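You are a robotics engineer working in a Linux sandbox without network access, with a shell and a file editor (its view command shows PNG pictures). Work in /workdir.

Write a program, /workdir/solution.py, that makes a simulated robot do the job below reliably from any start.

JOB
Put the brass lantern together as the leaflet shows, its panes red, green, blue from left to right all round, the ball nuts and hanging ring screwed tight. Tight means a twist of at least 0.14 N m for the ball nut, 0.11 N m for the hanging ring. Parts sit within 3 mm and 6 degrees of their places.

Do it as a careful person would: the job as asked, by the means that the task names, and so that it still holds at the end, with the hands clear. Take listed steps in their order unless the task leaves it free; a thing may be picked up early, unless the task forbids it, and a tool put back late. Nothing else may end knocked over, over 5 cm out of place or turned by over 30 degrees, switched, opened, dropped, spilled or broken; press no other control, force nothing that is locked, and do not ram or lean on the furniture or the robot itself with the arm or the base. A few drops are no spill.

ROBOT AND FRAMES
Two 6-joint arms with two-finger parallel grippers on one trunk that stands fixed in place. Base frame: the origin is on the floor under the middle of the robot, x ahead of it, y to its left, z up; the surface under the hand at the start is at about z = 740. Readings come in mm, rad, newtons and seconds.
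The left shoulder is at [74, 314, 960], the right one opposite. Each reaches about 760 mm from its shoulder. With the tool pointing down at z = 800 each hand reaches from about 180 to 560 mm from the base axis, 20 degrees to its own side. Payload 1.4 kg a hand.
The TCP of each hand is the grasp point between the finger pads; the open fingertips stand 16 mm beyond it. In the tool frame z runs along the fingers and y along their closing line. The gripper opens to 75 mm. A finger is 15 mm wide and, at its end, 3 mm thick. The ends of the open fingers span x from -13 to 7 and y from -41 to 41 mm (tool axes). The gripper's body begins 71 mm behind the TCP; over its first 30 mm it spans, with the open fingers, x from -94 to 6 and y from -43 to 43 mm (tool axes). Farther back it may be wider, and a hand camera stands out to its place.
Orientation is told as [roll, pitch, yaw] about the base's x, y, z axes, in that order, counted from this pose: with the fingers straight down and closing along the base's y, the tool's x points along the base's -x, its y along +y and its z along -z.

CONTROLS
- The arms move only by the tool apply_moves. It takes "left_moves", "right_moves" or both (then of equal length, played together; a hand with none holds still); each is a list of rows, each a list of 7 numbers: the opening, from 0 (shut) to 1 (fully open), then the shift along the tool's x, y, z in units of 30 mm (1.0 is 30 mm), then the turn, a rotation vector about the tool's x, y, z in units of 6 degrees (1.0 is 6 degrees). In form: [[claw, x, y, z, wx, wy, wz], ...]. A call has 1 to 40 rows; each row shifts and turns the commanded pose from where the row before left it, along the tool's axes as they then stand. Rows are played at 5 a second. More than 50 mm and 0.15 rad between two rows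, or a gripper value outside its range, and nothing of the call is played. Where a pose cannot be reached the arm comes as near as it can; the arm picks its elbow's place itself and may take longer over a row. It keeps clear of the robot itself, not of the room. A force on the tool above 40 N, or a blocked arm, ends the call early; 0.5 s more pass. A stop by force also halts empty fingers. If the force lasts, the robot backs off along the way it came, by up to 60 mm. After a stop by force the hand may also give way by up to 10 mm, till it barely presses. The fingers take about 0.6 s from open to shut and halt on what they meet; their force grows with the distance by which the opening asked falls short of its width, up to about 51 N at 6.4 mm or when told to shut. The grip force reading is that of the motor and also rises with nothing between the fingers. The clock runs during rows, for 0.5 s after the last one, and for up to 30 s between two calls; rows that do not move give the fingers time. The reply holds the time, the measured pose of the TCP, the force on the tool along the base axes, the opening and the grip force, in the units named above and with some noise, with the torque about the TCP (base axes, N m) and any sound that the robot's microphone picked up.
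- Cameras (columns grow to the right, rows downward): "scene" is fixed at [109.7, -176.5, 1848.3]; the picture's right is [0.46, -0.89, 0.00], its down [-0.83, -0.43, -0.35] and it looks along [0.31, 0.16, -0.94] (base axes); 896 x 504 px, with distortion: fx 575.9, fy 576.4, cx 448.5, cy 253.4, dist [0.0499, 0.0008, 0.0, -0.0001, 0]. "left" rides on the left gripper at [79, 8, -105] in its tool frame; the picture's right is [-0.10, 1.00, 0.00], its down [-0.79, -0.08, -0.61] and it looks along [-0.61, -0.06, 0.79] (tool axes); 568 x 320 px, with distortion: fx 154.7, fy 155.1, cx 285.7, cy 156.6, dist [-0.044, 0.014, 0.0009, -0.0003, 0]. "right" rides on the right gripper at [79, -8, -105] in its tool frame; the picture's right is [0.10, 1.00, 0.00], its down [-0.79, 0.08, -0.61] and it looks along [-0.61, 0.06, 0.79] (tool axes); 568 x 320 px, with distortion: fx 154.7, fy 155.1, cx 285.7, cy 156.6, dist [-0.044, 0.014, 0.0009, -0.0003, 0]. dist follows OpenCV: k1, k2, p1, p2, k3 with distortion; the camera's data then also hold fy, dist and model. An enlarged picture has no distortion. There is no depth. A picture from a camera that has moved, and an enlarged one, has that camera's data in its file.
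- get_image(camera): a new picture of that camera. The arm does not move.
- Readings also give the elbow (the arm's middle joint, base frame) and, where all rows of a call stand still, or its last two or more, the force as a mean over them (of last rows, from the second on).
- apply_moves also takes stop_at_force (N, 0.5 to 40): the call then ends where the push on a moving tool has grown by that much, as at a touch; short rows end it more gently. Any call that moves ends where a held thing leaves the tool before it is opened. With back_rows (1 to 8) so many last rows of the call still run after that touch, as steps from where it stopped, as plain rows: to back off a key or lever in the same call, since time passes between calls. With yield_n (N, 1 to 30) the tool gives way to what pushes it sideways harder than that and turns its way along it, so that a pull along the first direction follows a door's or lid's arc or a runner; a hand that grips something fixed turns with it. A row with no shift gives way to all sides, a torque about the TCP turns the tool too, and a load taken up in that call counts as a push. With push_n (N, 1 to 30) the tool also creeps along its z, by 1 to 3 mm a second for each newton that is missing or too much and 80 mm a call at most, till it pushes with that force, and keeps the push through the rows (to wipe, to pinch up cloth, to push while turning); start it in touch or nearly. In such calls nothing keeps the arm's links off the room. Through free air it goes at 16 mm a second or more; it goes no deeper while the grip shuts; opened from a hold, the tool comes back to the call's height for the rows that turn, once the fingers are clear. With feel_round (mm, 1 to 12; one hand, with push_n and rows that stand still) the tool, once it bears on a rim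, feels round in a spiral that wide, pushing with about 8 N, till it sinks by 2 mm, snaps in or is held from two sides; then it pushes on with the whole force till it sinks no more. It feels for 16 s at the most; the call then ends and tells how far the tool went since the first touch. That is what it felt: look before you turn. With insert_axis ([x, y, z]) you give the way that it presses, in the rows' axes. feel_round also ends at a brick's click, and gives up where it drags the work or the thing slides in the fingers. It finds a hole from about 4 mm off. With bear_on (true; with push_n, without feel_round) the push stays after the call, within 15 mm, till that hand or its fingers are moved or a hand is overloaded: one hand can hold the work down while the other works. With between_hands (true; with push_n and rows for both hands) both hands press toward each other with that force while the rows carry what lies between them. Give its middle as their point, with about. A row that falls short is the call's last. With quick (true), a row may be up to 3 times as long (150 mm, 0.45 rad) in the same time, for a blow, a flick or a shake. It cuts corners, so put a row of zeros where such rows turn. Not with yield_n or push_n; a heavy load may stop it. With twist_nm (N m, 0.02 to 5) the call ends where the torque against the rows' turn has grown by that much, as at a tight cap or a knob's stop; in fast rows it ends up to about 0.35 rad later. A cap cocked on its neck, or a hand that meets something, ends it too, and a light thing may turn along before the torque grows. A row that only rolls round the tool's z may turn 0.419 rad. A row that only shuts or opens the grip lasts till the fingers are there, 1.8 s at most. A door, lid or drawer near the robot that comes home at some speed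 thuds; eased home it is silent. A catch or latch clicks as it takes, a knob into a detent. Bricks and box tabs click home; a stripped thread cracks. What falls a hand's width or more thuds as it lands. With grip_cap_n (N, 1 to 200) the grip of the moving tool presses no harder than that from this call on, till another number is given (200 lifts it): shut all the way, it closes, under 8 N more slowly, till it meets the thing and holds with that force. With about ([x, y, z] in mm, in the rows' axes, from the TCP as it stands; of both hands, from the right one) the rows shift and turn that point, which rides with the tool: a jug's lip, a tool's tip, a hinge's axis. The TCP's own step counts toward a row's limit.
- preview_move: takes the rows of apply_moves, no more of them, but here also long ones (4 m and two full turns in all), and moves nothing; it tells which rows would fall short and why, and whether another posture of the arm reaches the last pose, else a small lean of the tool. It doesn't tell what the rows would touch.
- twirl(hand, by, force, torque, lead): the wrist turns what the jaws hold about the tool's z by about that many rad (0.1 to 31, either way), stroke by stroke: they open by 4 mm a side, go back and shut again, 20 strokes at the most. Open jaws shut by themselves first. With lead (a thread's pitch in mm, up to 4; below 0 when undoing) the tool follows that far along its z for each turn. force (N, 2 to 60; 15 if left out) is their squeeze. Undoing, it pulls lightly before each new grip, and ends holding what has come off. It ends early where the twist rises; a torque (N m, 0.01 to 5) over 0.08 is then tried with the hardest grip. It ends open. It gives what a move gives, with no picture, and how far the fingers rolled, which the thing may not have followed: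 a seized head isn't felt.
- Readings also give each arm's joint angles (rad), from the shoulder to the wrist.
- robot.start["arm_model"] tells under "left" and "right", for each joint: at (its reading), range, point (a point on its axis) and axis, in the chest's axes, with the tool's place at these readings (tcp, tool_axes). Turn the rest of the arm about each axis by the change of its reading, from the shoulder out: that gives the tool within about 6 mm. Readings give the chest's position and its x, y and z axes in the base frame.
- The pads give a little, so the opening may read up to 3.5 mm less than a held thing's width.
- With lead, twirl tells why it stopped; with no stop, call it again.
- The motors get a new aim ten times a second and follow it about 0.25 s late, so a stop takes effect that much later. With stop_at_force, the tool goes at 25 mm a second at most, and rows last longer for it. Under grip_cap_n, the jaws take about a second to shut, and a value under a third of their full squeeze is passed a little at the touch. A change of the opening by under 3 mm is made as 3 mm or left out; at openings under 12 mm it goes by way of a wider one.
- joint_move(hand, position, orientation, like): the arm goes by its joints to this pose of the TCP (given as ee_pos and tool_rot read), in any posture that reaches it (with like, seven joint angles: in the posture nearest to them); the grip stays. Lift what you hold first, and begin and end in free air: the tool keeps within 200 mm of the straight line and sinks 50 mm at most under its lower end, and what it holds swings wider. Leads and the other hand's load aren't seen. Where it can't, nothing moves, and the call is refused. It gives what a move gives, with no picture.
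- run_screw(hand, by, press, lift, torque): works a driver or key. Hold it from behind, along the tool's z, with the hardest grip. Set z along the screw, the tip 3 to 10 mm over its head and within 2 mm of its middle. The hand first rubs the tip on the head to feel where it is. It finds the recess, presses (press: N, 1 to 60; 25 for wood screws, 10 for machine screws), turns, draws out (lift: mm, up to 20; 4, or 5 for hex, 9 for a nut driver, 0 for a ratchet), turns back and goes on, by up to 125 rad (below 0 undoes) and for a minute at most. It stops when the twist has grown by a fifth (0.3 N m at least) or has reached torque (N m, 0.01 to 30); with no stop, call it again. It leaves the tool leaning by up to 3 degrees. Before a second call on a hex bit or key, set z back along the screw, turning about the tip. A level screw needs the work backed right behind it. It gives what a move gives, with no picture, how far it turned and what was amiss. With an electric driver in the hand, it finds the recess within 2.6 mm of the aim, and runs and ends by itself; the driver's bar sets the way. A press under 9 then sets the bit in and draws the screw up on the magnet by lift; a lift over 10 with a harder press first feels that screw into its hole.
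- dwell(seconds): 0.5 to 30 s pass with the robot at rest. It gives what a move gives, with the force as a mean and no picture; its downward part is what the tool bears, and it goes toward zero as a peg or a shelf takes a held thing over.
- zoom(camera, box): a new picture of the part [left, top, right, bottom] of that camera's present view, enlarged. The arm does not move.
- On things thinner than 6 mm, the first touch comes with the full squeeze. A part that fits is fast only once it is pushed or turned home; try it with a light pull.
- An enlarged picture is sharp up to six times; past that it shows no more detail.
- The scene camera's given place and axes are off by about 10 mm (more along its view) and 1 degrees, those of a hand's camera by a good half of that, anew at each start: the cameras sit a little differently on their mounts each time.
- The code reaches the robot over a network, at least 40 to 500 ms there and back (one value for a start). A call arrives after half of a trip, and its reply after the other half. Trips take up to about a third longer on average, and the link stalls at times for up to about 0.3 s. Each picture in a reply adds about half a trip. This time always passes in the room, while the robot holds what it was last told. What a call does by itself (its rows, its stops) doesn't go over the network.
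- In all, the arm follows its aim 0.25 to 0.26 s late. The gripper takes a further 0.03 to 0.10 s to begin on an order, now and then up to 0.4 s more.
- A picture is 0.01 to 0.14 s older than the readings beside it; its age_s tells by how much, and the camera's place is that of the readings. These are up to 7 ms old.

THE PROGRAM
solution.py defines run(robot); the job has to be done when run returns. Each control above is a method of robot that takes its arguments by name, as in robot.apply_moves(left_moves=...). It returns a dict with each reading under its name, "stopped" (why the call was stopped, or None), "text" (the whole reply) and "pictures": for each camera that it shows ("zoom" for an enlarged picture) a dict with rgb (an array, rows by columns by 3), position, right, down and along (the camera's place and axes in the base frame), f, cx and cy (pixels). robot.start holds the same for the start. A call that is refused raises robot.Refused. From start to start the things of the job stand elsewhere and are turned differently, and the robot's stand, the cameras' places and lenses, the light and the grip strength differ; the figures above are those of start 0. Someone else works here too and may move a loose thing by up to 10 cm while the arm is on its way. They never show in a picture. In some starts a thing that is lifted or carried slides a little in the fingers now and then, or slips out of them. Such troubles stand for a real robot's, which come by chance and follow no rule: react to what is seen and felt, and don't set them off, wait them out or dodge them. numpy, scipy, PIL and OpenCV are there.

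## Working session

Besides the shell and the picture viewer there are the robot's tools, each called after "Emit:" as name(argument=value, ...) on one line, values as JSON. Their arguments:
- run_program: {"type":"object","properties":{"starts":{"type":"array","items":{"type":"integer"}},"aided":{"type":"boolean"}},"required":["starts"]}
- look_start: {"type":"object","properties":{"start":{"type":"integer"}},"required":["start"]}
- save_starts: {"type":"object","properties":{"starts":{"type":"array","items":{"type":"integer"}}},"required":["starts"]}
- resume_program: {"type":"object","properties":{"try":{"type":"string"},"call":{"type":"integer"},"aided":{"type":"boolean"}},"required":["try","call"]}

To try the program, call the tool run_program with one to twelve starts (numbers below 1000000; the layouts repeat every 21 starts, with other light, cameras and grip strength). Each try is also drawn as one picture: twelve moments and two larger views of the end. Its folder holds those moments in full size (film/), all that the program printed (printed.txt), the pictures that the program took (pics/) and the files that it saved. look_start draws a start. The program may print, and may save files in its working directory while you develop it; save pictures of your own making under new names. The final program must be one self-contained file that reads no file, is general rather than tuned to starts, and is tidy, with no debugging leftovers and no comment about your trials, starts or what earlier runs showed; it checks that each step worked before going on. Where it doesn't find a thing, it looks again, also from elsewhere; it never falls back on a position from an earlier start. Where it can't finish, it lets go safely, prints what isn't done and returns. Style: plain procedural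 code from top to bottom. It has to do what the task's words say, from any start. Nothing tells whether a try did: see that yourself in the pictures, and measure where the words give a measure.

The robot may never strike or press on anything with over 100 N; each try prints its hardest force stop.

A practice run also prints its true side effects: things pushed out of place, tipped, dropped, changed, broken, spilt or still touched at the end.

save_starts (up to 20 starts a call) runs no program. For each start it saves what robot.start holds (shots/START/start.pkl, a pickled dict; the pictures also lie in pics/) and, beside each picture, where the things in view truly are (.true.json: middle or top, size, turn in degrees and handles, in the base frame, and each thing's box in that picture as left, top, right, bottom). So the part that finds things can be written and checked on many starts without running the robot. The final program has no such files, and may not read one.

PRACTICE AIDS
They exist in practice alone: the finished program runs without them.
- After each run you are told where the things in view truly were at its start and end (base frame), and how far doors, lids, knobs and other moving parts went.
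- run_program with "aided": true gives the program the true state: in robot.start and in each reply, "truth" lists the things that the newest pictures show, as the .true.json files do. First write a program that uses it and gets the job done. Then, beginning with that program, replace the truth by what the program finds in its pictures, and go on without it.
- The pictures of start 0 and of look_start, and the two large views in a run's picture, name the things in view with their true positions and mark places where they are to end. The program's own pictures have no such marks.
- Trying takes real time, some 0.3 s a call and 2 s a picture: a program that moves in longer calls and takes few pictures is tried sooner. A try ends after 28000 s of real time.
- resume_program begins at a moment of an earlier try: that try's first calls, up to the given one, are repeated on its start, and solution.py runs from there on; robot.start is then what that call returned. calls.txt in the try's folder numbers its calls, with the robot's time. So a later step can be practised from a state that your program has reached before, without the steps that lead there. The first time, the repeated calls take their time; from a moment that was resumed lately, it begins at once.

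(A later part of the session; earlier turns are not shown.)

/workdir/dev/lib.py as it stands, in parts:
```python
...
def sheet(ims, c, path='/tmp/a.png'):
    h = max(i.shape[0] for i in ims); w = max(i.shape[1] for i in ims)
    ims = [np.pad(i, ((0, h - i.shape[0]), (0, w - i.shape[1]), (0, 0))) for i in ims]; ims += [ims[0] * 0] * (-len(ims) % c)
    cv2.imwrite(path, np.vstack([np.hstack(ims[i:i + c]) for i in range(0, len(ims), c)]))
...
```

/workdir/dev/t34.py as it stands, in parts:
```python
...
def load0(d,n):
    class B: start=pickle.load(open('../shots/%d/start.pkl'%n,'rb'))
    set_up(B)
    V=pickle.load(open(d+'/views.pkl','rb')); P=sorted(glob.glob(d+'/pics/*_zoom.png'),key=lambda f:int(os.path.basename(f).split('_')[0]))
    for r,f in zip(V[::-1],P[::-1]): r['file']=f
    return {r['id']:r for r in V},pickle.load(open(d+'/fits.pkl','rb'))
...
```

Emit:
run_program(starts=[149,150,151,152,153,154,155,156,157,158,159,160])

```text
start 149: the program ran to its end; ended at 1359 s after 785 calls; force stops 0; side effects: none; picture: runs/032_start149/film.png
truly, at the start (base frame, mm): lantern frame middle [530.0, -70.0, 818.0], turned -90.0 degrees; lantern pane middle [455.0, 260.0, 803.0], turned -90.0 degrees; lantern pane middle [455.0, 175.0, 803.0], turned -90.0 degrees; lantern pane middle [535.0, 260.0, 803.0], turned -90.0 degrees; lantern pane middle [455.0, 90.0, 803.0], turned -90.0 degrees; lantern pane middle [535.0, 175.0, 803.0], turned -90.0 degrees; lantern pane middle [535.0, 90.0, 803.0], turned -90.0 degrees; candle cup middle [454.0, -217.0, 760.0], turned -89.0 degrees; lantern candle middle [540.0, -215.0, 780.0], turned -89.0 degrees; crown plate middle [502.0, -484.0, 760.0], turned -89.0 degrees; lantern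 dome middle [499.0, -323.0, 795.0], turned -59.0 degrees; ball nut middle [468.0, 341.0, 759.0], turned -87.0 degrees; ball nut middle [423.0, 367.0, 759.0], turned -90.0 degrees; ball nut middle [602.0, 335.0, 751.0], turned 26.0 degrees; hanging ring middle [569.0, 378.0, 755.0], turned 145.0 degrees; lantern parts board middle [500.0, -376.0, 748.0], turned -89.0 degrees
truly, at the end (base frame, mm): lantern frame middle [291.0, 99.0, 818.0], turned -25.0 degrees; lantern pane middle [323.0, 54.0, 823.0], turned 35.0 degrees; lantern pane middle [345.0, 104.0, 823.0], turned -84.0 degrees; lantern pane middle [269.0, 48.0, 823.0], turned -25.0 degrees; lantern pane middle [259.0, 144.0, 823.0], turned 35.0 degrees; lantern pane middle [237.0, 94.0, 823.0], turned -84.0 degrees; lantern pane middle [314.0, 149.0, 823.0], turned -24.0 degrees; candle cup middle [291.0, 98.0, 780.0], turned -56.0 degrees; lantern candle middle [292.0, 98.0, 804.0], turned -25.0 degrees; crown plate middle [291.0, 99.0, 884.0], turned -25.0 degrees; lantern dome middle [499.0, -323.0, 795.0], turned -59.0 degrees; ball nut middle [285.0, 162.0, 902.0], turned -122.0 degrees; ball nut middle [349.0, 72.0, 902.0], turned -117.0 degrees; ball nut middle [602.0, 335.0, 751.0], turned 26.0 degrees; hanging ring middle [356.0, 383.0, 748.0], turned -4.0 degrees; lantern parts board middle [500.0, -376.0, 748.0], turned -89.0 degrees
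truly, parts that move: water pump slides from 0 (shut) to 24 (open) mm: -0 at the start, -0 to -0 on the way, -0 at the end
Stopped: the nut could not be measured. Not built in: dome, ring, nut.

start 150: the program ran to its end; ended at 1476 s after 881 calls; force stops 0; side effects: none; picture: runs/032_start150/film.png
truly, at the start (base frame, mm): lantern frame middle [530.0, -20.0, 818.0], turned -90.0 degrees; lantern pane middle [455.0, 310.0, 803.0], turned -90.0 degrees; lantern pane middle [455.0, 225.0, 803.0], turned -90.0 degrees; lantern pane middle [535.0, 310.0, 803.0], turned -90.0 degrees; lantern pane middle [455.0, 140.0, 803.0], turned -90.0 degrees; lantern pane middle [535.0, 225.0, 803.0], turned -90.0 degrees; lantern pane middle [535.0, 140.0, 803.0], turned -90.0 degrees; candle cup middle [405.0, -144.0, 758.0], turned 36.0 degrees; lantern candle middle [538.0, -170.0, 780.0], turned -90.0 degrees; crown plate middle [495.0, -438.0, 760.0], turned -90.0 degrees; lantern dome middle [434.0, -246.0, 795.0], turned -6.0 degrees; ball nut middle [424.0, 388.0, 759.0], turned -68.0 degrees; ball nut middle [484.0, 431.0, 759.0], turned -136.0 degrees; ball nut middle [541.0, 380.0, 759.0], turned 137.0 degrees; hanging ring middle [554.0, 462.0, 753.0], turned -146.0 degrees; lantern parts board middle [495.0, -330.0, 748.0], turned -90.0 degrees
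truly, at the end (base frame, mm): lantern frame middle [291.0, 102.0, 818.0], turned -83.0 degrees; lantern pane middle [313.0, 153.0, 823.0], turned -23.0 degrees; lantern pane middle [324.0, 58.0, 823.0], turned -144.0 degrees; lantern pane middle [236.0, 95.0, 823.0], turned -83.0 degrees; lantern pane middle [270.0, 51.0, 823.0], turned -22.0 degrees; lantern pane middle [258.0, 146.0, 823.0], turned 36.0 degrees; candle cup middle [291.0, 102.0, 780.0], turned 133.0 degrees; lantern candle middle [291.0, 101.0, 804.0], turned -59.0 degrees; crown plate middle [291.0, 102.0, 884.0], turned 36.0 degrees; lantern dome middle [291.0, 102.0, 928.0], turned 34.0 degrees; ball nut middle [342.0, 140.0, 902.0], turned -94.0 degrees; ball nut middle [233.0, 127.0, 902.0], turned -113.0 degrees; ball nut middle [298.0, 39.0, 902.0], turned -134.0 degrees; hanging ring middle [291.0, 102.0, 993.0], turned -161.0 degrees; lantern parts board middle [495.0, -330.0, 748.0], turned -90.0 degrees; pane rack board middle [495.0, 280.0, 754.0], turned -90.0 degrees
truly, parts that move: water pump slides from 0 (shut) to 24 (open) mm: -0 at the start, -0 to -0 on the way, -0 at the end
The lantern is put together.

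start 151: the program ran to its end; ended at 1899 s after 928 calls; force stops 0; side effects: none; picture: runs/032_start151/film.png
truly, at the start (base frame, mm): lantern frame middle [530.0, -20.0, 818.0], turned -90.0 degrees; lantern pane middle [455.0, 310.0, 803.0], turned -90.0 degrees; lantern pane middle [455.0, 225.0, 803.0], turned -90.0 degrees; lantern pane middle [535.0, 310.0, 803.0], turned -90.0 degrees; lantern pane middle [455.0, 140.0, 803.0], turned -90.0 degrees; lantern pane middle [535.0, 225.0, 803.0], turned -90.0 degrees; lantern pane middle [535.0, 140.0, 803.0], turned -90.0 degrees; candle cup middle [436.0, -176.0, 760.0], turned -4.0 degrees; lantern candle middle [533.0, -172.0, 780.0], turned -88.0 degrees; crown plate middle [500.0, -441.0, 760.0], turned -88.0 degrees; lantern dome middle [494.0, -280.0, 795.0], turned -58.0 degrees; ball nut middle [480.0, 386.0, 759.0], turned -174.0 degrees; ball nut middle [409.0, 415.0, 754.0], turned -153.0 degrees; ball nut middle [580.0, 360.0, 754.0], turned 5.0 degrees; hanging ring middle [509.0, 435.0, 756.0], turned -9.0 degrees; lantern parts board middle [496.0, -333.0, 748.0], turned -88.0 degrees
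truly, at the end (base frame, mm): lantern frame middle [291.0, 101.0, 818.0], turned -95.0 degrees; lantern pane middle [323.0, 145.0, 823.0], turned -35.0 degrees; lantern pane middle [314.0, 51.0, 823.0], turned -155.0 degrees; lantern pane middle [236.0, 106.0, 823.0], turned -96.0 degrees; lantern pane middle [259.0, 55.0, 823.0], turned -35.0 degrees; lantern pane middle [268.0, 151.0, 823.0], turned 24.0 degrees; candle cup middle [292.0, 100.0, 780.0], turned 93.0 degrees; lantern candle middle [292.0, 101.0, 804.0], turned -65.0 degrees; crown plate middle [291.0, 100.0, 884.0], turned 25.0 degrees; lantern dome middle [291.0, 100.0, 928.0], turned 22.0 degrees; ball nut middle [239.0, 137.0, 902.0], turned -93.0 degrees; ball nut middle [348.0, 127.0, 902.0], turned -153.0 degrees; ball nut middle [285.0, 37.0, 902.0], turned -127.0 degrees; hanging ring middle [291.0, 100.0, 993.0], turned -152.0 degrees; lantern parts board middle [496.0, -333.0, 748.0], turned -88.0 degrees; pane rack board middle [495.0, 280.0, 754.0], turned -90.0 degrees
truly, parts that move: water pump slides from 0 (shut) to 24 (open) mm: -0 at the start, -0 to -0 on the way, -0 at the end
The lantern is put together.

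start 152: the program ran to its end; ended at 1660 s after 881 calls; force stops 0; side effects: none; picture: runs/032_start152/film.png
truly, at the start (base frame, mm): lantern frame middle [530.0, -20.0, 818.0], turned -90.0 degrees; lantern pane middle [455.0, 310.0, 803.0], turned -90.0 degrees; lantern pane middle [455.0, 225.0, 803.0], turned -90.0 degrees; lantern pane middle [535.0, 310.0, 803.0], turned -90.0 degrees; lantern pane middle [455.0, 140.0, 803.0], turned -90.0 degrees; lantern pane middle [535.0, 225.0, 803.0], turned -90.0 degrees; lantern pane middle [535.0, 140.0, 803.0], turned -90.0 degrees; candle cup middle [465.0, -168.0, 760.0], turned -94.0 degrees; lantern candle middle [551.0, -173.0, 780.0], turned -94.0 degrees; crown plate middle [491.0, -438.0, 760.0], turned -94.0 degrees; lantern dome middle [454.0, -261.0, 795.0], turned -12.0 degrees; ball nut middle [450.0, 380.0, 762.0], turned -90.0 degrees; ball nut middle [410.0, 411.0, 754.0], turned -160.0 degrees; ball nut middle [525.0, 380.0, 762.0], turned -90.0 degrees; hanging ring middle [525.0, 435.0, 774.0], turned -90.0 degrees; pane rack board middle [495.0, 280.0, 754.0], turned -90.0 degrees
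truly, at the end (base frame, mm): lantern frame middle [287.0, 103.0, 818.0], turned -94.0 degrees; lantern pane middle [318.0, 148.0, 823.0], turned 146.0 degrees; lantern pane middle [311.0, 53.0, 823.0], turned -154.0 degrees; lantern pane middle [233.0, 106.0, 823.0], turned -94.0 degrees; lantern pane middle [257.0, 57.0, 823.0], turned -34.0 degrees; lantern pane middle [263.0, 152.0, 823.0], turned 26.0 degrees; candle cup middle [287.0, 102.0, 780.0], turned -12.0 degrees; lantern candle middle [288.0, 103.0, 804.0], turned -115.0 degrees; crown plate middle [287.0, 102.0, 884.0], turned 26.0 degrees; lantern dome middle [287.0, 102.0, 928.0], turned 84.0 degrees; ball nut middle [234.0, 138.0, 902.0], turned -92.0 degrees; ball nut middle [344.0, 131.0, 902.0], turned 131.0 degrees; ball nut middle [283.0, 39.0, 902.0], turned -58.0 degrees; hanging ring middle [287.0, 102.0, 993.0], turned 24.0 degrees; lantern parts board middle [498.0, -330.0, 748.0], turned -94.0 degrees; pane rack board middle [495.0, 280.0, 754.0], turned -90.0 degrees
truly, parts that move: water pump slides from 0 (shut) to 24 (open) mm: -0 at the start, -0 to -0 on the way, -0 at the end
The lantern is put together.

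start 153: the program ran to its end; ended at 1860 s after 891 calls; force stops 0; side effects: none; picture: runs/032_start153/film.png
truly, at the start (base frame, mm): lantern frame middle [530.0, -20.0, 818.0], turned -90.0 degrees; lantern pane middle [455.0, 310.0, 803.0], turned -90.0 degrees; lantern pane middle [455.0, 225.0, 803.0], turned -90.0 degrees; lantern pane middle [535.0, 310.0, 803.0], turned -90.0 degrees; lantern pane middle [455.0, 140.0, 803.0], turned -90.0 degrees; lantern pane middle [535.0, 225.0, 803.0], turned -90.0 degrees; lantern pane middle [535.0, 140.0, 803.0], turned -90.0 degrees; candle cup middle [422.0, -145.0, 760.0], turned 116.0 degrees; lantern candle middle [538.0, -170.0, 780.0], turned -90.0 degrees; crown plate middle [495.0, -438.0, 760.0], turned -90.0 degrees; lantern dome middle [448.0, -275.0, 795.0], turned -150.0 degrees; ball nut middle [450.0, 380.0, 762.0], turned -90.0 degrees; ball nut middle [421.0, 423.0, 759.0], turned -46.0 degrees; ball nut middle [612.0, 329.0, 751.0], turned 141.0 degrees; hanging ring middle [547.0, 454.0, 756.0], turned 84.0 degrees; lantern parts board middle [495.0, -330.0, 748.0], turned -90.0 degrees
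truly, at the end (base frame, mm): lantern frame middle [287.0, 105.0, 818.0], turned -94.0 degrees; lantern pane middle [318.0, 150.0, 823.0], turned -33.0 degrees; lantern pane middle [312.0, 55.0, 823.0], turned -154.0 degrees; lantern pane middle [232.0, 108.0, 823.0], turned -93.0 degrees; lantern pane middle [257.0, 59.0, 823.0], turned -33.0 degrees; lantern pane middle [263.0, 154.0, 823.0], turned 26.0 degrees; candle cup middle [288.0, 104.0, 780.0], turned -159.0 degrees; lantern candle middle [288.0, 104.0, 804.0], turned -63.0 degrees; crown plate middle [287.0, 105.0, 884.0], turned 26.0 degrees; lantern dome middle [287.0, 105.0, 928.0], turned -36.0 degrees; ball nut middle [234.0, 140.0, 902.0], turned -103.0 degrees; ball nut middle [344.0, 133.0, 902.0], turned -165.0 degrees; ball nut middle [283.0, 41.0, 902.0], turned 70.0 degrees; hanging ring middle [287.0, 105.0, 993.0], turned -156.0 degrees; lantern parts board middle [495.0, -330.0, 748.0], turned -90.0 degrees; pane rack board middle [495.0, 280.0, 754.0], turned -90.0 degrees
truly, parts that move: water pump slides from 0 (shut) to 24 (open) mm: -0 at the start, -0 to -0 on the way, -0 at the end
The lantern is put together.

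start 154: the program ran to its end; ended at 1765 s after 889 calls; force stops 0; side effects: none; picture: runs/032_start154/film.png
truly, at the start (base frame, mm): lantern frame middle [530.0, 80.0, 818.0], turned -90.0 degrees; lantern pane middle [455.0, 410.0, 803.0], turned -90.0 degrees; lantern pane middle [455.0, 325.0, 803.0], turned -90.0 degrees; lantern pane middle [535.0, 410.0, 803.0], turned -90.0 degrees; lantern pane middle [455.0, 240.0, 803.0], turned -90.0 degrees; lantern pane middle [535.0, 325.0, 803.0], turned -90.0 degrees; lantern pane middle [535.0, 240.0, 803.0], turned -90.0 degrees; candle cup middle [465.0, -67.0, 760.0], turned -89.0 degrees; lantern candle middle [551.0, -65.0, 780.0], turned -89.0 degrees; crown plate middle [513.0, -334.0, 760.0], turned -89.0 degrees; lantern dome middle [510.0, -173.0, 795.0], turned -59.0 degrees; ball nut middle [386.0, 481.0, 751.0], turned -173.0 degrees; ball nut middle [418.0, 533.0, 759.0], turned -105.0 degrees; ball nut middle [632.0, 439.0, 751.0], turned -164.0 degrees; hanging ring middle [525.0, 535.0, 774.0], turned -90.0 degrees; lantern parts board middle [511.0, -226.0, 748.0], turned -89.0 degrees
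truly, at the end (base frame, mm): lantern frame middle [277.0, 112.0, 818.0], turned -96.0 degrees; lantern pane middle [223.0, 117.0, 823.0], turned 84.0 degrees; lantern pane middle [255.0, 162.0, 823.0], turned -156.0 degrees; lantern pane middle [332.0, 106.0, 823.0], turned 84.0 degrees; lantern pane middle [245.0, 68.0, 823.0], turned 145.0 degrees; lantern pane middle [299.0, 61.0, 823.0], turned 24.0 degrees; candle cup middle [277.0, 112.0, 780.0], turned -3.0 degrees; lantern candle middle [278.0, 113.0, 804.0], turned -32.0 degrees; crown plate middle [277.0, 112.0, 884.0], turned 24.0 degrees; lantern dome middle [277.0, 112.0, 928.0], turned 22.0 degrees; ball nut middle [335.0, 138.0, 902.0], turned 87.0 degrees; ball nut middle [225.0, 149.0, 902.0], turned -168.0 degrees; ball nut middle [270.0, 48.0, 902.0], turned -171.0 degrees; hanging ring middle [277.0, 112.0, 993.0], turned 38.0 degrees; pane rack board middle [495.0, 380.0, 754.0], turned -90.0 degrees; lantern parts board middle [511.0, -226.0, 748.0], turned -89.0 degrees
The lantern is put together.

start 155: the program ran to its end; ended at 1696 s after 991 calls; force stops 2, the hardest at 46 N; side effects: none; picture: runs/032_start155/film.png
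truly, at the start (base frame, mm): lantern frame middle [530.0, 30.0, 818.0], turned -90.0 degrees; lantern pane middle [455.0, 360.0, 803.0], turned -90.0 degrees; lantern pane middle [455.0, 275.0, 803.0], turned -90.0 degrees; lantern pane middle [535.0, 360.0, 803.0], turned -90.0 degrees; lantern pane middle [455.0, 190.0, 803.0], turned -90.0 degrees; lantern pane middle [535.0, 275.0, 803.0], turned -90.0 degrees; lantern pane middle [535.0, 190.0, 803.0], turned -90.0 degrees; candle cup middle [464.0, -126.0, 760.0], turned -89.0 degrees; lantern candle middle [550.0, -125.0, 780.0], turned -89.0 degrees; crown plate middle [511.0, -394.0, 760.0], turned -89.0 degrees; lantern dome middle [509.0, -233.0, 795.0], turned -59.0 degrees; ball nut middle [450.0, 430.0, 762.0], turned -90.0 degrees; ball nut middle [443.0, 475.0, 759.0], turned -69.0 degrees; ball nut middle [565.0, 425.0, 759.0], turned -104.0 degrees; hanging ring middle [529.0, 515.0, 752.0], turned 178.0 degrees; lantern parts board middle [510.0, -286.0, 748.0], turned -89.0 degrees
truly, at the end (base frame, mm): lantern frame middle [296.0, 102.0, 818.0], turned -155.0 degrees; lantern pane middle [328.0, 147.0, 823.0], turned -34.0 degrees; lantern pane middle [351.0, 98.0, 823.0], turned 85.0 degrees; lantern pane middle [265.0, 56.0, 823.0], turned -35.0 degrees; lantern pane middle [320.0, 52.0, 823.0], turned 25.0 degrees; candle cup middle [297.0, 103.0, 780.0], turned 57.0 degrees; lantern candle middle [297.0, 103.0, 804.0], turned -33.0 degrees; crown plate middle [297.0, 102.0, 884.0], turned -35.0 degrees; lantern dome middle [297.0, 102.0, 928.0], turned 23.0 degrees; ball nut middle [301.0, 166.0, 902.0], turned -76.0 degrees; ball nut middle [239.0, 75.0, 902.0], turned 173.0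 degrees; ball nut middle [348.0, 66.0, 902.0], turned 57.0 degrees; hanging ring middle [297.0, 102.0, 993.0], turned -157.0 degrees; pane rack board middle [499.0, 330.0, 754.0], turned -89.0 degrees; lantern parts board middle [510.0, -286.0, 748.0], turned -89.0 degrees
The lantern is put together.

start 156: the program ran to its end; ended at 1571 s after 921 calls; force stops 1, the hardest at 57 N; side effects: none; picture: runs/032_start156/film.png
truly, at the start (base frame, mm): lantern frame middle [530.0, 30.0, 818.0], turned -90.0 degrees; lantern pane middle [455.0, 360.0, 803.0], turned -90.0 degrees; lantern pane middle [455.0, 275.0, 803.0], turned -90.0 degrees; lantern pane middle [535.0, 360.0, 803.0], turned -90.0 degrees; lantern pane middle [455.0, 190.0, 803.0], turned -90.0 degrees; lantern pane middle [535.0, 275.0, 803.0], turned -90.0 degrees; lantern pane middle [535.0, 190.0, 803.0], turned -90.0 degrees; candle cup middle [425.0, -112.0, 760.0], turned -23.0 degrees; lantern candle middle [531.0, -116.0, 780.0], turned -90.0 degrees; crown plate middle [487.0, -383.0, 760.0], turned -90.0 degrees; lantern dome middle [470.0, -216.0, 795.0], turned -172.0 degrees; ball nut middle [404.0, 385.0, 750.0], turned 30.0 degrees; ball nut middle [473.0, 497.0, 759.0], turned -90.0 degrees; ball nut middle [590.0, 397.0, 751.0], turned -1.0 degrees; hanging ring middle [552.0, 485.0, 756.0], turned 26.0 degrees; lantern parts board middle [488.0, -275.0, 748.0], turned -90.0 degrees
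truly, at the end (base frame, mm): lantern frame middle [283.0, 103.0, 818.0], turned -92.0 degrees; lantern pane middle [339.0, 101.0, 823.0], turned -91.0 degrees; lantern pane middle [310.0, 54.0, 823.0], turned -151.0 degrees; lantern pane middle [229.0, 104.0, 823.0], turned 88.0 degrees; lantern pane middle [255.0, 56.0, 823.0], turned -31.0 degrees; candle cup middle [284.0, 102.0, 780.0], turned 72.0 degrees; lantern candle middle [283.0, 102.0, 804.0], turned -36.0 degrees; crown plate middle [284.0, 103.0, 884.0], turned -92.0 degrees; lantern dome middle [284.0, 103.0, 928.0], turned -154.0 degrees; ball nut middle [339.0, 133.0, 902.0], turned -125.0 degrees; ball nut middle [229.0, 136.0, 902.0], turned -81.0 degrees; ball nut middle [281.0, 39.0, 902.0], turned -126.0 degrees; hanging ring middle [284.0, 103.0, 993.0], turned -152.0 degrees; pane rack board middle [495.0, 330.0, 754.0], turned -90.0 degrees; lantern parts board middle [487.0, -276.0, 748.0], turned -90.0 degrees
The lantern is put together.

start 157: the program ran to its end; ended at 1767 s after 865 calls; force stops 0; side effects: none; picture: runs/032_start157/film.png
truly, at the start (base frame, mm): lantern frame middle [519.0, -67.0, 818.0], turned -21.0 degrees; lantern pane middle [505.0, 260.0, 803.0], turned -90.0 degrees; lantern pane middle [505.0, 175.0, 803.0], turned -90.0 degrees; lantern pane middle [585.0, 260.0, 803.0], turned -90.0 degrees; lantern pane middle [505.0, 90.0, 803.0], turned -90.0 degrees; lantern pane middle [585.0, 175.0, 803.0], turned -90.0 degrees; lantern pane middle [585.0, 90.0, 803.0], turned -90.0 degrees; candle cup middle [492.0, -230.0, 760.0], turned -89.0 degrees; lantern candle middle [604.0, -334.0, 780.0], turned 122.0 degrees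; crown plate middle [537.0, -498.0, 760.0], turned -90.0 degrees; lantern dome middle [493.0, -316.0, 795.0], turned -175.0 degrees; ball nut middle [487.0, 342.0, 759.0], turned 17.0 degrees; ball nut middle [500.0, 385.0, 762.0], turned -90.0 degrees; ball nut middle [575.0, 330.0, 762.0], turned -90.0 degrees; hanging ring middle [554.0, 366.0, 756.0], turned 17.0 degrees; lantern parts board middle [536.0, -390.0, 748.0], turned -89.0 degrees
truly, at the end (base frame, mm): lantern frame middle [299.0, 96.0, 818.0], turned -19.0 degrees; lantern pane middle [336.0, 55.0, 823.0], turned -139.0 degrees; lantern pane middle [282.0, 44.0, 823.0], turned 162.0 degrees; lantern pane middle [263.0, 138.0, 823.0], turned 41.0 degrees; lantern pane middle [245.0, 85.0, 823.0], turned -78.0 degrees; candle cup middle [299.0, 96.0, 780.0], turned -44.0 degrees; lantern candle middle [300.0, 96.0, 804.0], turned 137.0 degrees; crown plate middle [299.0, 96.0, 884.0], turned -19.0 degrees; lantern dome middle [299.0, 96.0, 928.0], turned -81.0 degrees; ball nut middle [287.0, 158.0, 902.0], turned -88.0 degrees; ball nut middle [252.0, 54.0, 902.0], turned -109.0 degrees; ball nut middle [359.0, 76.0, 902.0], turned 162.0 degrees; hanging ring middle [299.0, 96.0, 993.0], turned -155.0 degrees; lantern parts board middle [536.0, -390.0, 748.0], turned -89.0 degrees; pane rack board middle [545.0, 230.0, 754.0], turned -90.0 degrees
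truly, parts that move: water pump slides from 0 (shut) to 24 (open) mm: -0 at the start, -0 to -0 on the way, -0 at the end
The lantern is put together.

start 158: the program ran to its end; ended at 1783 s after 998 calls; force stops 0; side effects: none; picture: runs/032_start158/film.png
truly, at the start (base frame, mm): lantern frame middle [530.0, -70.0, 818.0], turned -90.0 degrees; lantern pane middle [455.0, 260.0, 803.0], turned -90.0 degrees; lantern pane middle [455.0, 175.0, 803.0], turned -90.0 degrees; lantern pane middle [535.0, 260.0, 803.0], turned -90.0 degrees; lantern pane middle [455.0, 90.0, 803.0], turned -90.0 degrees; lantern pane middle [535.0, 175.0, 803.0], turned -90.0 degrees; lantern pane middle [535.0, 90.0, 803.0], turned -90.0 degrees; candle cup middle [433.0, -197.0, 760.0], turned 140.0 degrees; lantern candle middle [552.0, -217.0, 780.0], turned -89.0 degrees; crown plate middle [513.0, -485.0, 760.0], turned -89.0 degrees; lantern dome middle [511.0, -325.0, 795.0], turned -59.0 degrees; ball nut middle [371.0, 369.0, 750.0], turned -66.0 degrees; ball nut middle [457.0, 424.0, 751.0], turned 96.0 degrees; ball nut middle [535.0, 356.0, 759.0], turned -106.0 degrees; hanging ring middle [548.0, 415.0, 751.0], turned 61.0 degrees; lantern parts board middle [512.0, -378.0, 748.0], turned -89.0 degrees
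truly, at the end (base frame, mm): lantern frame middle [280.0, 101.0, 818.0], turned -97.0 degrees; lantern pane middle [335.0, 94.0, 823.0], turned -97.0 degrees; lantern pane middle [313.0, 144.0, 823.0], turned -36.0 degrees; lantern pane middle [302.0, 50.0, 823.0], turned 23.0 degrees; lantern pane middle [226.0, 108.0, 823.0], turned -97.0 degrees; lantern pane middle [248.0, 57.0, 823.0], turned -37.0 degrees; lantern pane middle [259.0, 151.0, 823.0], turned 23.0 degrees; candle cup middle [281.0, 100.0, 780.0], turned -137.0 degrees; lantern candle middle [281.0, 101.0, 804.0], turned -68.0 degrees; crown plate middle [281.0, 101.0, 884.0], turned 23.0 degrees; lantern dome middle [281.0, 101.0, 928.0], turned -39.0 degrees; ball nut middle [339.0, 125.0, 902.0], turned 32.0 degrees; ball nut middle [229.0, 139.0, 902.0], turned -123.0 degrees; ball nut middle [272.0, 37.0, 902.0], turned -145.0 degrees; hanging ring middle [281.0, 101.0, 993.0], turned -158.0 degrees; lantern parts board middle [512.0, -378.0, 748.0], turned -89.0 degrees
truly, parts that move: water pump slides from 0 (shut) to 24 (open) mm: -0 at the start, -0 to -0 on the way, -0 at the end
The lantern is put together.

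start 159: the program ran to its end; ended at 1516 s after 861 calls; force stops 0; side effects: none; picture: runs/032_start159/film.png
truly, at the start (base frame, mm): lantern frame middle [530.0, -120.0, 818.0], turned -90.0 degrees; lantern pane middle [455.0, 210.0, 803.0], turned -90.0 degrees; lantern pane middle [455.0, 125.0, 803.0], turned -90.0 degrees; lantern pane middle [535.0, 210.0, 803.0], turned -90.0 degrees; lantern pane middle [455.0, 40.0, 803.0], turned -90.0 degrees; lantern pane middle [535.0, 125.0, 803.0], turned -90.0 degrees; lantern pane middle [535.0, 40.0, 803.0], turned -90.0 degrees; candle cup middle [444.0, -245.0, 760.0], turned -68.0 degrees; lantern candle middle [426.0, -373.0, 780.0], turned 50.0 degrees; crown plate middle [495.0, -538.0, 760.0], turned -90.0 degrees; lantern dome middle [533.0, -382.0, 795.0], turned 66.0 degrees; ball nut middle [450.0, 280.0, 762.0], turned -90.0 degrees; ball nut middle [450.0, 335.0, 762.0], turned -90.0 degrees; ball nut middle [587.0, 261.0, 752.0], turned -64.0 degrees; hanging ring middle [540.0, 339.0, 756.0], turned -7.0 degrees; lantern parts board middle [495.0, -430.0, 748.0], turned -90.0 degrees
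truly, at the end (base frame, mm): lantern frame middle [288.0, 101.0, 818.0], turned -86.0 degrees; lantern pane middle [342.0, 105.0, 823.0], turned -85.0 degrees; lantern pane middle [312.0, 150.0, 823.0], turned -25.0 degrees; lantern pane middle [319.0, 55.0, 823.0], turned 34.0 degrees; lantern pane middle [233.0, 96.0, 823.0], turned -85.0 degrees; lantern pane middle [264.0, 51.0, 823.0], turned -26.0 degrees; lantern pane middle [257.0, 146.0, 823.0], turned 34.0 degrees; candle cup middle [289.0, 101.0, 780.0], turned 29.0 degrees; lantern candle middle [289.0, 102.0, 804.0], turned 37.0 degrees; crown plate middle [288.0, 101.0, 884.0], turned 34.0 degrees; lantern dome middle [288.0, 101.0, 928.0], turned 92.0 degrees; ball nut middle [340.0, 136.0, 902.0], turned -80.0 degrees; ball nut middle [231.0, 128.0, 902.0], turned -94.0 degrees; ball nut middle [293.0, 37.0, 902.0], turned -151.0 degrees; hanging ring middle [288.0, 101.0, 993.0], turned -164.0 degrees; lantern parts board middle [495.0, -430.0, 748.0], turned -90.0 degrees
truly, parts that move: water pump slides from 0 (shut) to 24 (open) mm: -0 at the start, -0 to -0 on the way, -0 at the end
The lantern is put together.

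start 160: the program ran to its end; ended at 1494 s after 877 calls; force stops 0; side effects: none; picture: runs/032_start160/film.png
truly, at the start (base frame, mm): lantern frame middle [525.0, 14.0, 818.0], turned 92.0 degrees; lantern pane middle [455.0, 360.0, 803.0], turned -90.0 degrees; lantern pane middle [455.0, 275.0, 803.0], turned -90.0 degrees; lantern pane middle [535.0, 360.0, 803.0], turned -90.0 degrees; lantern pane middle [455.0, 190.0, 803.0], turned -90.0 degrees; lantern pane middle [535.0, 275.0, 803.0], turned -90.0 degrees; lantern pane middle [535.0, 190.0, 803.0], turned -90.0 degrees; candle cup middle [442.0, -130.0, 760.0], turned -87.0 degrees; lantern candle middle [528.0, -126.0, 780.0], turned -87.0 degrees; crown plate middle [498.0, -395.0, 760.0], turned -87.0 degrees; lantern dome middle [490.0, -234.0, 795.0], turned -57.0 degrees; ball nut middle [472.0, 434.0, 759.0], turned -105.0 degrees; ball nut middle [463.0, 496.0, 759.0], turned -45.0 degrees; ball nut middle [525.0, 430.0, 762.0], turned -90.0 degrees; hanging ring middle [565.0, 482.0, 755.0], turned 144.0 degrees; lantern parts board middle [493.0, -287.0, 748.0], turned -87.0 degrees
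truly, at the end (base frame, mm): lantern frame middle [291.0, 103.0, 818.0], turned 96.0 degrees; lantern pane middle [324.0, 58.0, 823.0], turned 36.0 degrees; lantern pane middle [269.0, 52.0, 823.0], turned 156.0 degrees; lantern pane middle [259.0, 147.0, 823.0], turned 36.0 degrees; lantern pane middle [236.0, 97.0, 823.0], turned -84.0 degrees; candle cup middle [290.0, 103.0, 780.0], turned -41.0 degrees; lantern candle middle [290.0, 103.0, 804.0], turned -66.0 degrees; crown plate middle [291.0, 103.0, 884.0], turned 96.0 degrees; lantern dome middle [291.0, 103.0, 928.0], turned 34.0 degrees; ball nut middle [284.0, 166.0, 902.0], turned -111.0 degrees; ball nut middle [240.0, 65.0, 902.0], turned -174.0 degrees; ball nut middle [349.0, 77.0, 902.0], turned -113.0 degrees; hanging ring middle [291.0, 103.0, 993.0], turned -160.0 degrees; pane rack board middle [495.0, 330.0, 754.0], turned -90.0 degrees; lantern parts board middle [493.0, -287.0, 748.0], turned -87.0 degrees
The lantern is put together.
```

```bash
cd /workdir/runs; ls 032_start149; head -5 032_start149/calls.txt | cut -c1-250; grep -n -i -E "stop|force" 032_start155/calls.txt | grep -v twist_nm | cut -c1-250 | head; grep -n -i -E "stop|force" 032_start156/calls.txt | grep -v twist_nm | cut -c1-250 | head; ls 032_start149/pics | grep png | tr '\n' ' ' | sed 's/_zoom.png//g'; cat 032_start149/pics/002_zoom.json
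```

```text
calls.txt
film
film.png
pics
printed.txt
solution.py
1 3.5 s apply_moves
2 3.6 s zoom
3 5.7 s apply_moves
4 5.8 s zoom
5 10.5 s apply_moves
000_left.png 000_right.png 000_scene.png 002 005 007 011 013 016 018 021 025 028 031 033 036 038 041 045 047 049 052 054 057 059 061 064 067 069 071 073 076 078 081 083 085 088 090 092 094 097 099 101 103 106 108 111 113 115 117 120 122 124 126 129 131 133 135 138 140 142 144 146 151 170 175 192 197 210 213 215 217 220 223 225 227 230 233 235 238 249 250 253 254 256 257 259 260 264 265 268 271 274 284 285 288 289 291 292 297 298 301 303 307 317 318 320 321 323 324 326 327 335 336 339 341 344 357 358 360 361 363 364 372 373 376 378 381 391 392 394 395 397 398 400 401 408 409 412 414 418 427 428 430 431 433 434 442 443 446 448 451 460 461 463 464 467 468 475 476 479 481 484 494 495 497 498 505 506 509 511 514 527 528 530 531 533 534 536 537 539 540 545 546 549 551 554 569 571 574 587 588 590 591 597 598 617 618 636 637 644 645 659 661 664 680 682 685 695 696 698 699 701 702 704 705 711 712 731 732 752 753 760 761 774 776 780 794 796 798 800 802 804 806 808 810 812 814 816 818 821 823 825 827 829 831 833 835 837 839 {"position": [313.1, 162.0, 1079.4], "right": [0.561, 0.6533, -0.5084], "down": [0.5624, 0.1499, 0.8132], "along": [0.6075, -0.7421, -0.2833], "f": 171.9, "cx": 250.3, "cy": 179.8, "age_s": 0.043}
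```

View /workdir/runs/032_start149/film.png

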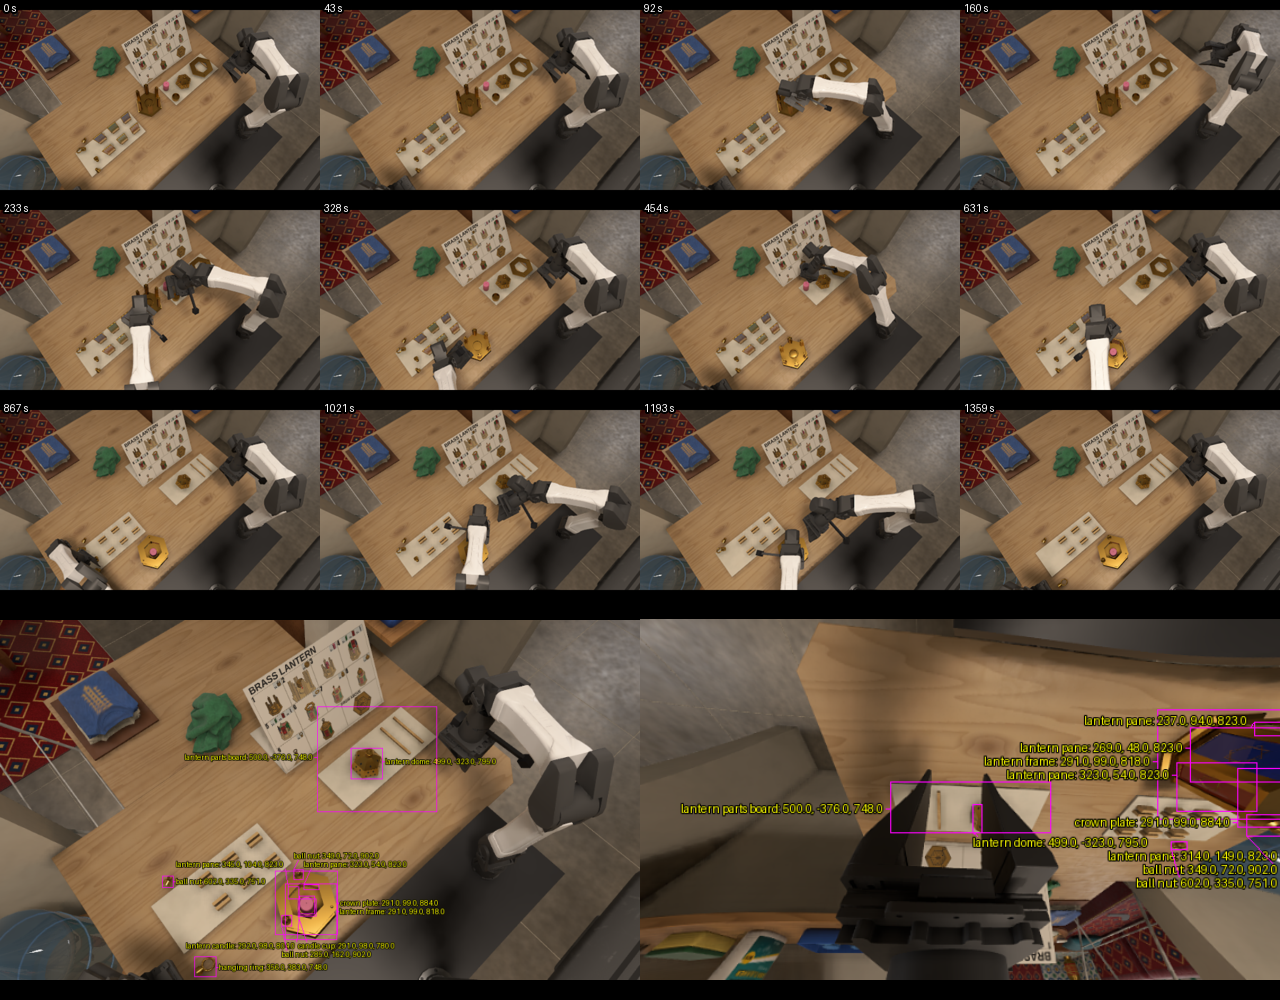

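```bash
cd /workdir/dev; cat > v2.py <<'E'
"""v2.py RUNDIR scale cols numbers: raw pictures"""
import sys, cv2, numpy as np
from lib import sheet
ims = []
for n in sys.argv[4:]:
    im = cv2.imread('../runs/%s/pics/%03d_zoom.png' % (sys.argv[1], int(n))); s = float(sys.argv[2])
    im = cv2.resize((255 * (im / 255.) ** .75).astype(np.uint8), None, fx=s, fy=s, interpolation=cv2.INTER_AREA); cv2.putText(im, n, (5, 20), 0, .6, (0, 255, 255), 2); ims.append(im)
sheet(ims, int(sys.argv[3]))
E
rm -f /tmp/a.png; python3 v2.py 032_start149 0.75 3 54 57 59 774 776 780 794 796 798 800 802 804; sed -n '715,785p' ../runs/032_start149/calls.txt | awk '{printf "%s:%s:%s ", $1,$2,substr($4,1,1)}'
```

```text
715:1238.8:a 716:1239.8:a 717:1241.4:a 718:1245.0:a 719:1249.5:a 720:1249.6:z 721:1252.3:a 722:1252.5:z 723:1254.4:a 724:1256.3:a 725:1256.4:z 726:1257.9:a 727:1259.6:a 728:1261.3:a 729:1263.1:a 730:1270.8:a 731:1272.1:a 732:1272.9:a 733:1274.0:a 734:1276.0:a 735:1277.2:a 736:1279.1:a 737:1279.9:a 738:1282.0:a 739:1282.1:z 740:1285.6:a 741:1285.7:z 742:1288.9:a 743:1289.0:z 744:1292.7:a 745:1292.8:z 746:1296.2:a 747:1296.3:z 748:1298.8:a 749:1298.9:z 750:1302.5:a 751:1302.7:z 752:1305.7:a 753:1305.8:z 754:1310.1:a 755:1310.3:z 756:1314.0:a 757:1314.1:z 758:1316.7:a 759:1316.8:z 760:1318.6:a 761:1318.8:z 762:1320.8:a 763:1320.9:z 764:1323.0:a 765:1323.2:z 766:1326.0:a 767:1326.2:z 768:1328.4:a 769:1328.7:z 770:1330.7:a 771:1330.9:z 772:1332.9:a 773:1333.1:z 774:1335.2:a 775:1335.4:z 776:1340.1:a 777:1340.3:z 778:1344.1:a 779:1344.3:z 780:1348.2:a 781:1348.4:z 782:1351.2:a 783:1351.4:z 784:1355.5:a 785:1358.8:a 
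```

View /tmp/a.png

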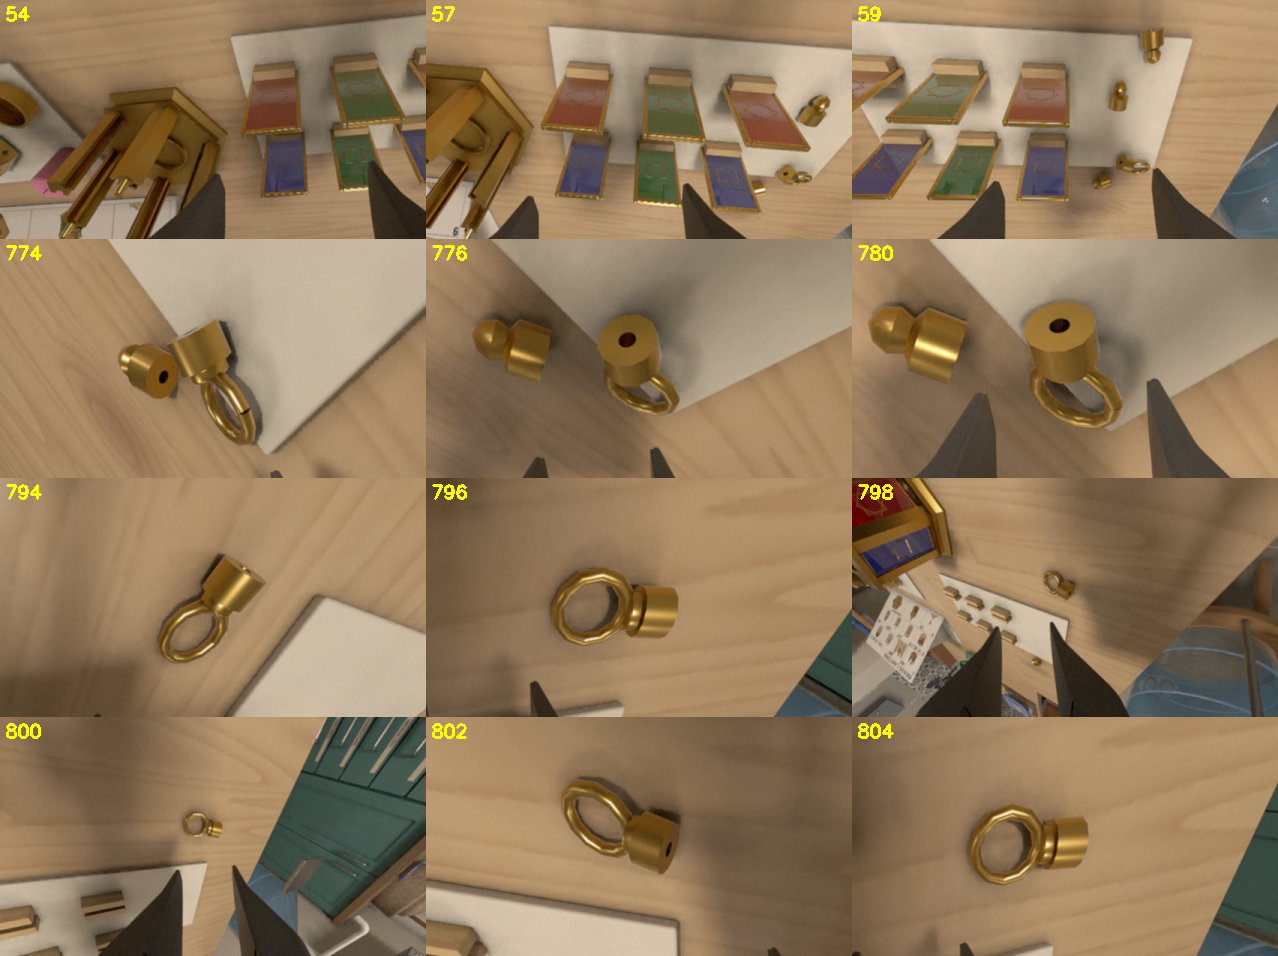

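```bash
cd /workdir/dev; for s in 155 156; do echo $s; awk '{printf "%s", ($4=="zoom"?"z":($4=="dwell"?"D":".")); if ($1%100==0) printf " %d@%ds\n", $1, $2}' ../runs/032_start$s/calls.txt; echo; done; python3 - <<'E'
import cv2, numpy as np
a=[cv2.imread('/workdir/runs/032_start%d/film.png'%s)[:600] for s in (155,156)]
cv2.imwrite('/tmp/b.png', np.vstack(a))
E
grep -h -B3 -A2 "! .*force" ../runs/0{19,21,27,30}_start*/printed.txt | cut -c1-190 | head -70
```

```text
155
.z.z.z.z.z.z.z.z..z.z.z.z.z.z.z..z.z.z.z.z.z.z.z.z...z..............z...z.............z...z......... 100@205s
..z..z.z.z.z..z.z.z.z..z.z..z........zz.zz.zz.zz.zz.zz...zz..z.z..z........zz.zz.zz.zz.zz.zz....zz.. 200@374s
z.z..z............zz.zz.zz.zz......zz..z.z..z........zz.zz.zz......zz..z.z..z.......D..z.z.z.z.z.z.. 300@522s
.z..........z.z...z..........z..........z............zz.zz.zz.zz......zz..z.z..z.........zz.zz.zz... 400@693s
...zz..z.z..z..........zz.zz......zz..z.z..z.........zz.zz.zz......zz..z.z..z..........zz.zz.zz.zz.. 500@851s
..zz..z.z..z.........zz.zz.zz.....zz.................zz................zz.....zz..........z.z..z.... 600@1027s
..D..z.z..z............z.z..z........zz.zz.zz.zz.zz.....zz.................zz...................zz.. 700@1207s
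....zz..............z.z..z.............z.z..z.........zz.zz.zz.zz.....zz..................zz........ 800@1375s
.........zz....zz....zz............z.z..z.........zz.zz.zz.zz.zz...zz..z.z..z..............z.z..z... 900@1536s
..........z.z..z........zz.zz.zz.....zz..................zz.......zz....zz....zz...........
156
.z.z.z.z.z.z.z.z..z.z.z.z.z.z.z..z.z.z.z.z.z.z.z.z...z................z...z............z..z.z.z.z..z 100@216s
.z.z.z..z.z..z.........zz.zz.zz...zz..z.z..z........zz.zz.zz.zz....zz..z.z..z...........zz.zz.zz.zz. 200@365s
......zz..z.z..z.........zz.zz.zz......zz..z.z..z.........zz.zz......zz..z.z..z........zz.zz......zz 300@527s
..z.z..z............zz.zz......zz..z.z..z........zz.zz.zz.zz......zz..z.z..z........zz.zz.zz....zz.. 400@683s
z.z..z.............z.z..z.........zz.zz.....zz...................zz.........................zz...... 500@856s
.zz.............z.z..z..............z.z..z.............z.z..z........zz.zz.zz.zz.....zz............. 600@1021s
....zz.............zz......zz.....zz...........z.z..z............z.z..z.............z.z..z........zz 700@1191s
.zz.zz.zz.....zz.................zz................zz.....zz..........z.z..z........zz.zz.zz...zz..z 800@1366s
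.z..z..............z.z..z................z.z..z........zz.zz.....zz...................zz......zz.... 900@1537s
.zz.....zz...........
[1009 1626s r2156 c119] grasp l ring gap 34.9 54 nudge -3.4 0.3 -1.0 fit -0.2 -0.1 -0.1 0.2 0.4 0.6 p9
[1017 1643s r2174 c119] put down True [340.8 445.5 754. ] tilt 100.0 yaw 0.0
[1022 1649s r2181 c120] located ring 344.1 423.8 745.2 t104 off 7 57/60 
   ! apply_moves stopped in row 1 (left hand): the force on the tool passed its limit at 40 N (the readings are from after the stop); the commanded pose is now the measured one []
[1033 1663s r2195 c121] GRASP FAILED l ring gap 54.4 57 nudge -3.0 -0.2 0.6 fit -0.5 -0.6 0.2 0.5 0.8 0.0 p38
[1038 1670s r2203 c122] located ring 344.6 423.4 745.2 t104 off 4 57/60 
--
[952 1545s r2103 c107] GRASP FAILED l ring gap 54.5 54 nudge -3.7 -0.3 2.2 fit 0.1 -0.0 -0.7 -0.6 1.2 0.7 p36
[957 1554s r2114 c108] located ring 368.3 477.1 746.8 t104 off 3 61/63 
[965 1566s r2125 c109] grasp l ring gap 20.9 54 nudge -3.4 -0.7 1.1 fit 0.1 0.4 -0.8 0.5 0.7 -0.2 p47
   ! apply_moves stopped in row 1 (left hand): the force on the tool passed its limit at 50 N (the readings are from after the stop); the commanded pose is now the measured one []
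[974 1585s r2147 c109] put down True [309.4 452.  744.4] tilt 18.0 yaw -180.0
[979 1594s r2157 c110] located ring 314.9 450.7 762.1 t1 off 13 53/61 
--
[624 1003s r1358 c79] checkpoint 12nut
[629 1014s r1365 c80] located nut 561.1 378.5 760.0 t87 off 4 64/60 
[638 1026s r1375 c82] grasp l nut gap 20.6 63 nudge -0.7 0.5 1.1 fit -0.8 -0.4 2.5 -0.2 -0.1 0.0 p47
   ! apply_moves stopped in row 1 (left hand): the force on the tool passed its limit at 53 N (the readings are from after the stop); the commanded pose is now the measured one []
[645 1044s r1392 c82] put down True [297.9 480.  741. ] tilt 0.0 yaw 90.0
[650 1051s r1398 c82] located nut 295.5 484.8 756.3 t2 off 5 63/63 
--
[892 1455s r1882 c107] GRASP FAILED l ring gap 54.5 57 nudge -1.9 -3.3 -0.1 fit 0.7 1.5 -0.3 0.2 -0.6 -0.0 p37
[897 1460s r1889 c108] located ring 342.5 545.1 749.0 t103 off 28 63/57 
[904 1474s r1904 c109] grasp l ring gap 21.2 50 nudge -1.6 -1.5 1.8 fit 0.3 -0.3 -1.1 0.6 -0.9 -0.4 p46
   ! apply_moves stopped in row 1 (left hand): the force on the tool passed its limit at 55 N (the readings are from after the stop); the commanded pose is now the measured one []
[911 1489s r1922 c109] put down True [297.9 472.  744.4] tilt 18.0 yaw -179.3
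[916 1497s r1931 c110] located ring 296.8 476.6 763.5 t1 off 7 57/57 
--
[805 1525s r1950 c102] grasp l ring gap 34.7 60 nudge -3.7 0.4 0.6 fit 0.1 -2.6 0.4 -0.2 -0.2 -0.0 p30
[811 1537s r1969 c102] put down True [348.7 442.1 754. ] tilt 100.0 yaw -30.0
[816 1544s r1978 c103] located ring 340.4 421.7 745.4 t103 off 6 64/56 
   ! apply_moves stopped in row 1 (left hand): the force on the tool passed its limit at 40 N (the readings are from after the stop); the commanded pose is now the measured one []
[826 1560s r1993 c103] GRASP FAILED l ring gap 53.6 55 nudge -1.5 1.1 2.6 fit 0.1 0.1 -0.7 1.2 0.6 0.0 p47
[831 1568s r2002 c104] located ring 336.8 420.7 748.8 t103 off 4 62/50 
--
[842 1425s r1862 c109] grasp l ring gap 21.1 56 nudge 0.6 -0.2 0.3 fit -0.4 0.0 0.8 0.1 0.1 -1.0 p1
   ! apply_moves stopped in row 6 (left hand): the held thing left the tool; the commanded pose is now the measured one []
[843 1427s r1864 c109] failed: glide left from lift
   ! apply_moves stopped in row 7 (left hand): the force on the tool passed its limit at 40 N (the readings are from after the stop); the commanded pose is now the measured one []
[844 1430s r1867 c109] failed: glide left from lift
[846 1432s r1870 c109] failed: lift left from pick_for
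--
[845 1442s r2299 c102]  grasp l ring gap 21.0 57 nudge 0.4 -1.7 0.6 fit 0.2 0.2 0.1 0.3 -0.0 -0.6 p1
   ! apply_moves stopped in row 6 (left hand): the held thing left the tool; the commanded pose is now the measured one []
[846 1444s r2303 c102] failed: glide left from lift
   ! apply_moves stopped in row 4 (left hand): the force on the tool changed by as much as was asked; the commanded pose now lies on the row's line, as far along as the tool got []
[847 1446s r2306 c102] failed: glide left from lift
[849 1449s r2310 c102] failed: lift left from pick_for
```

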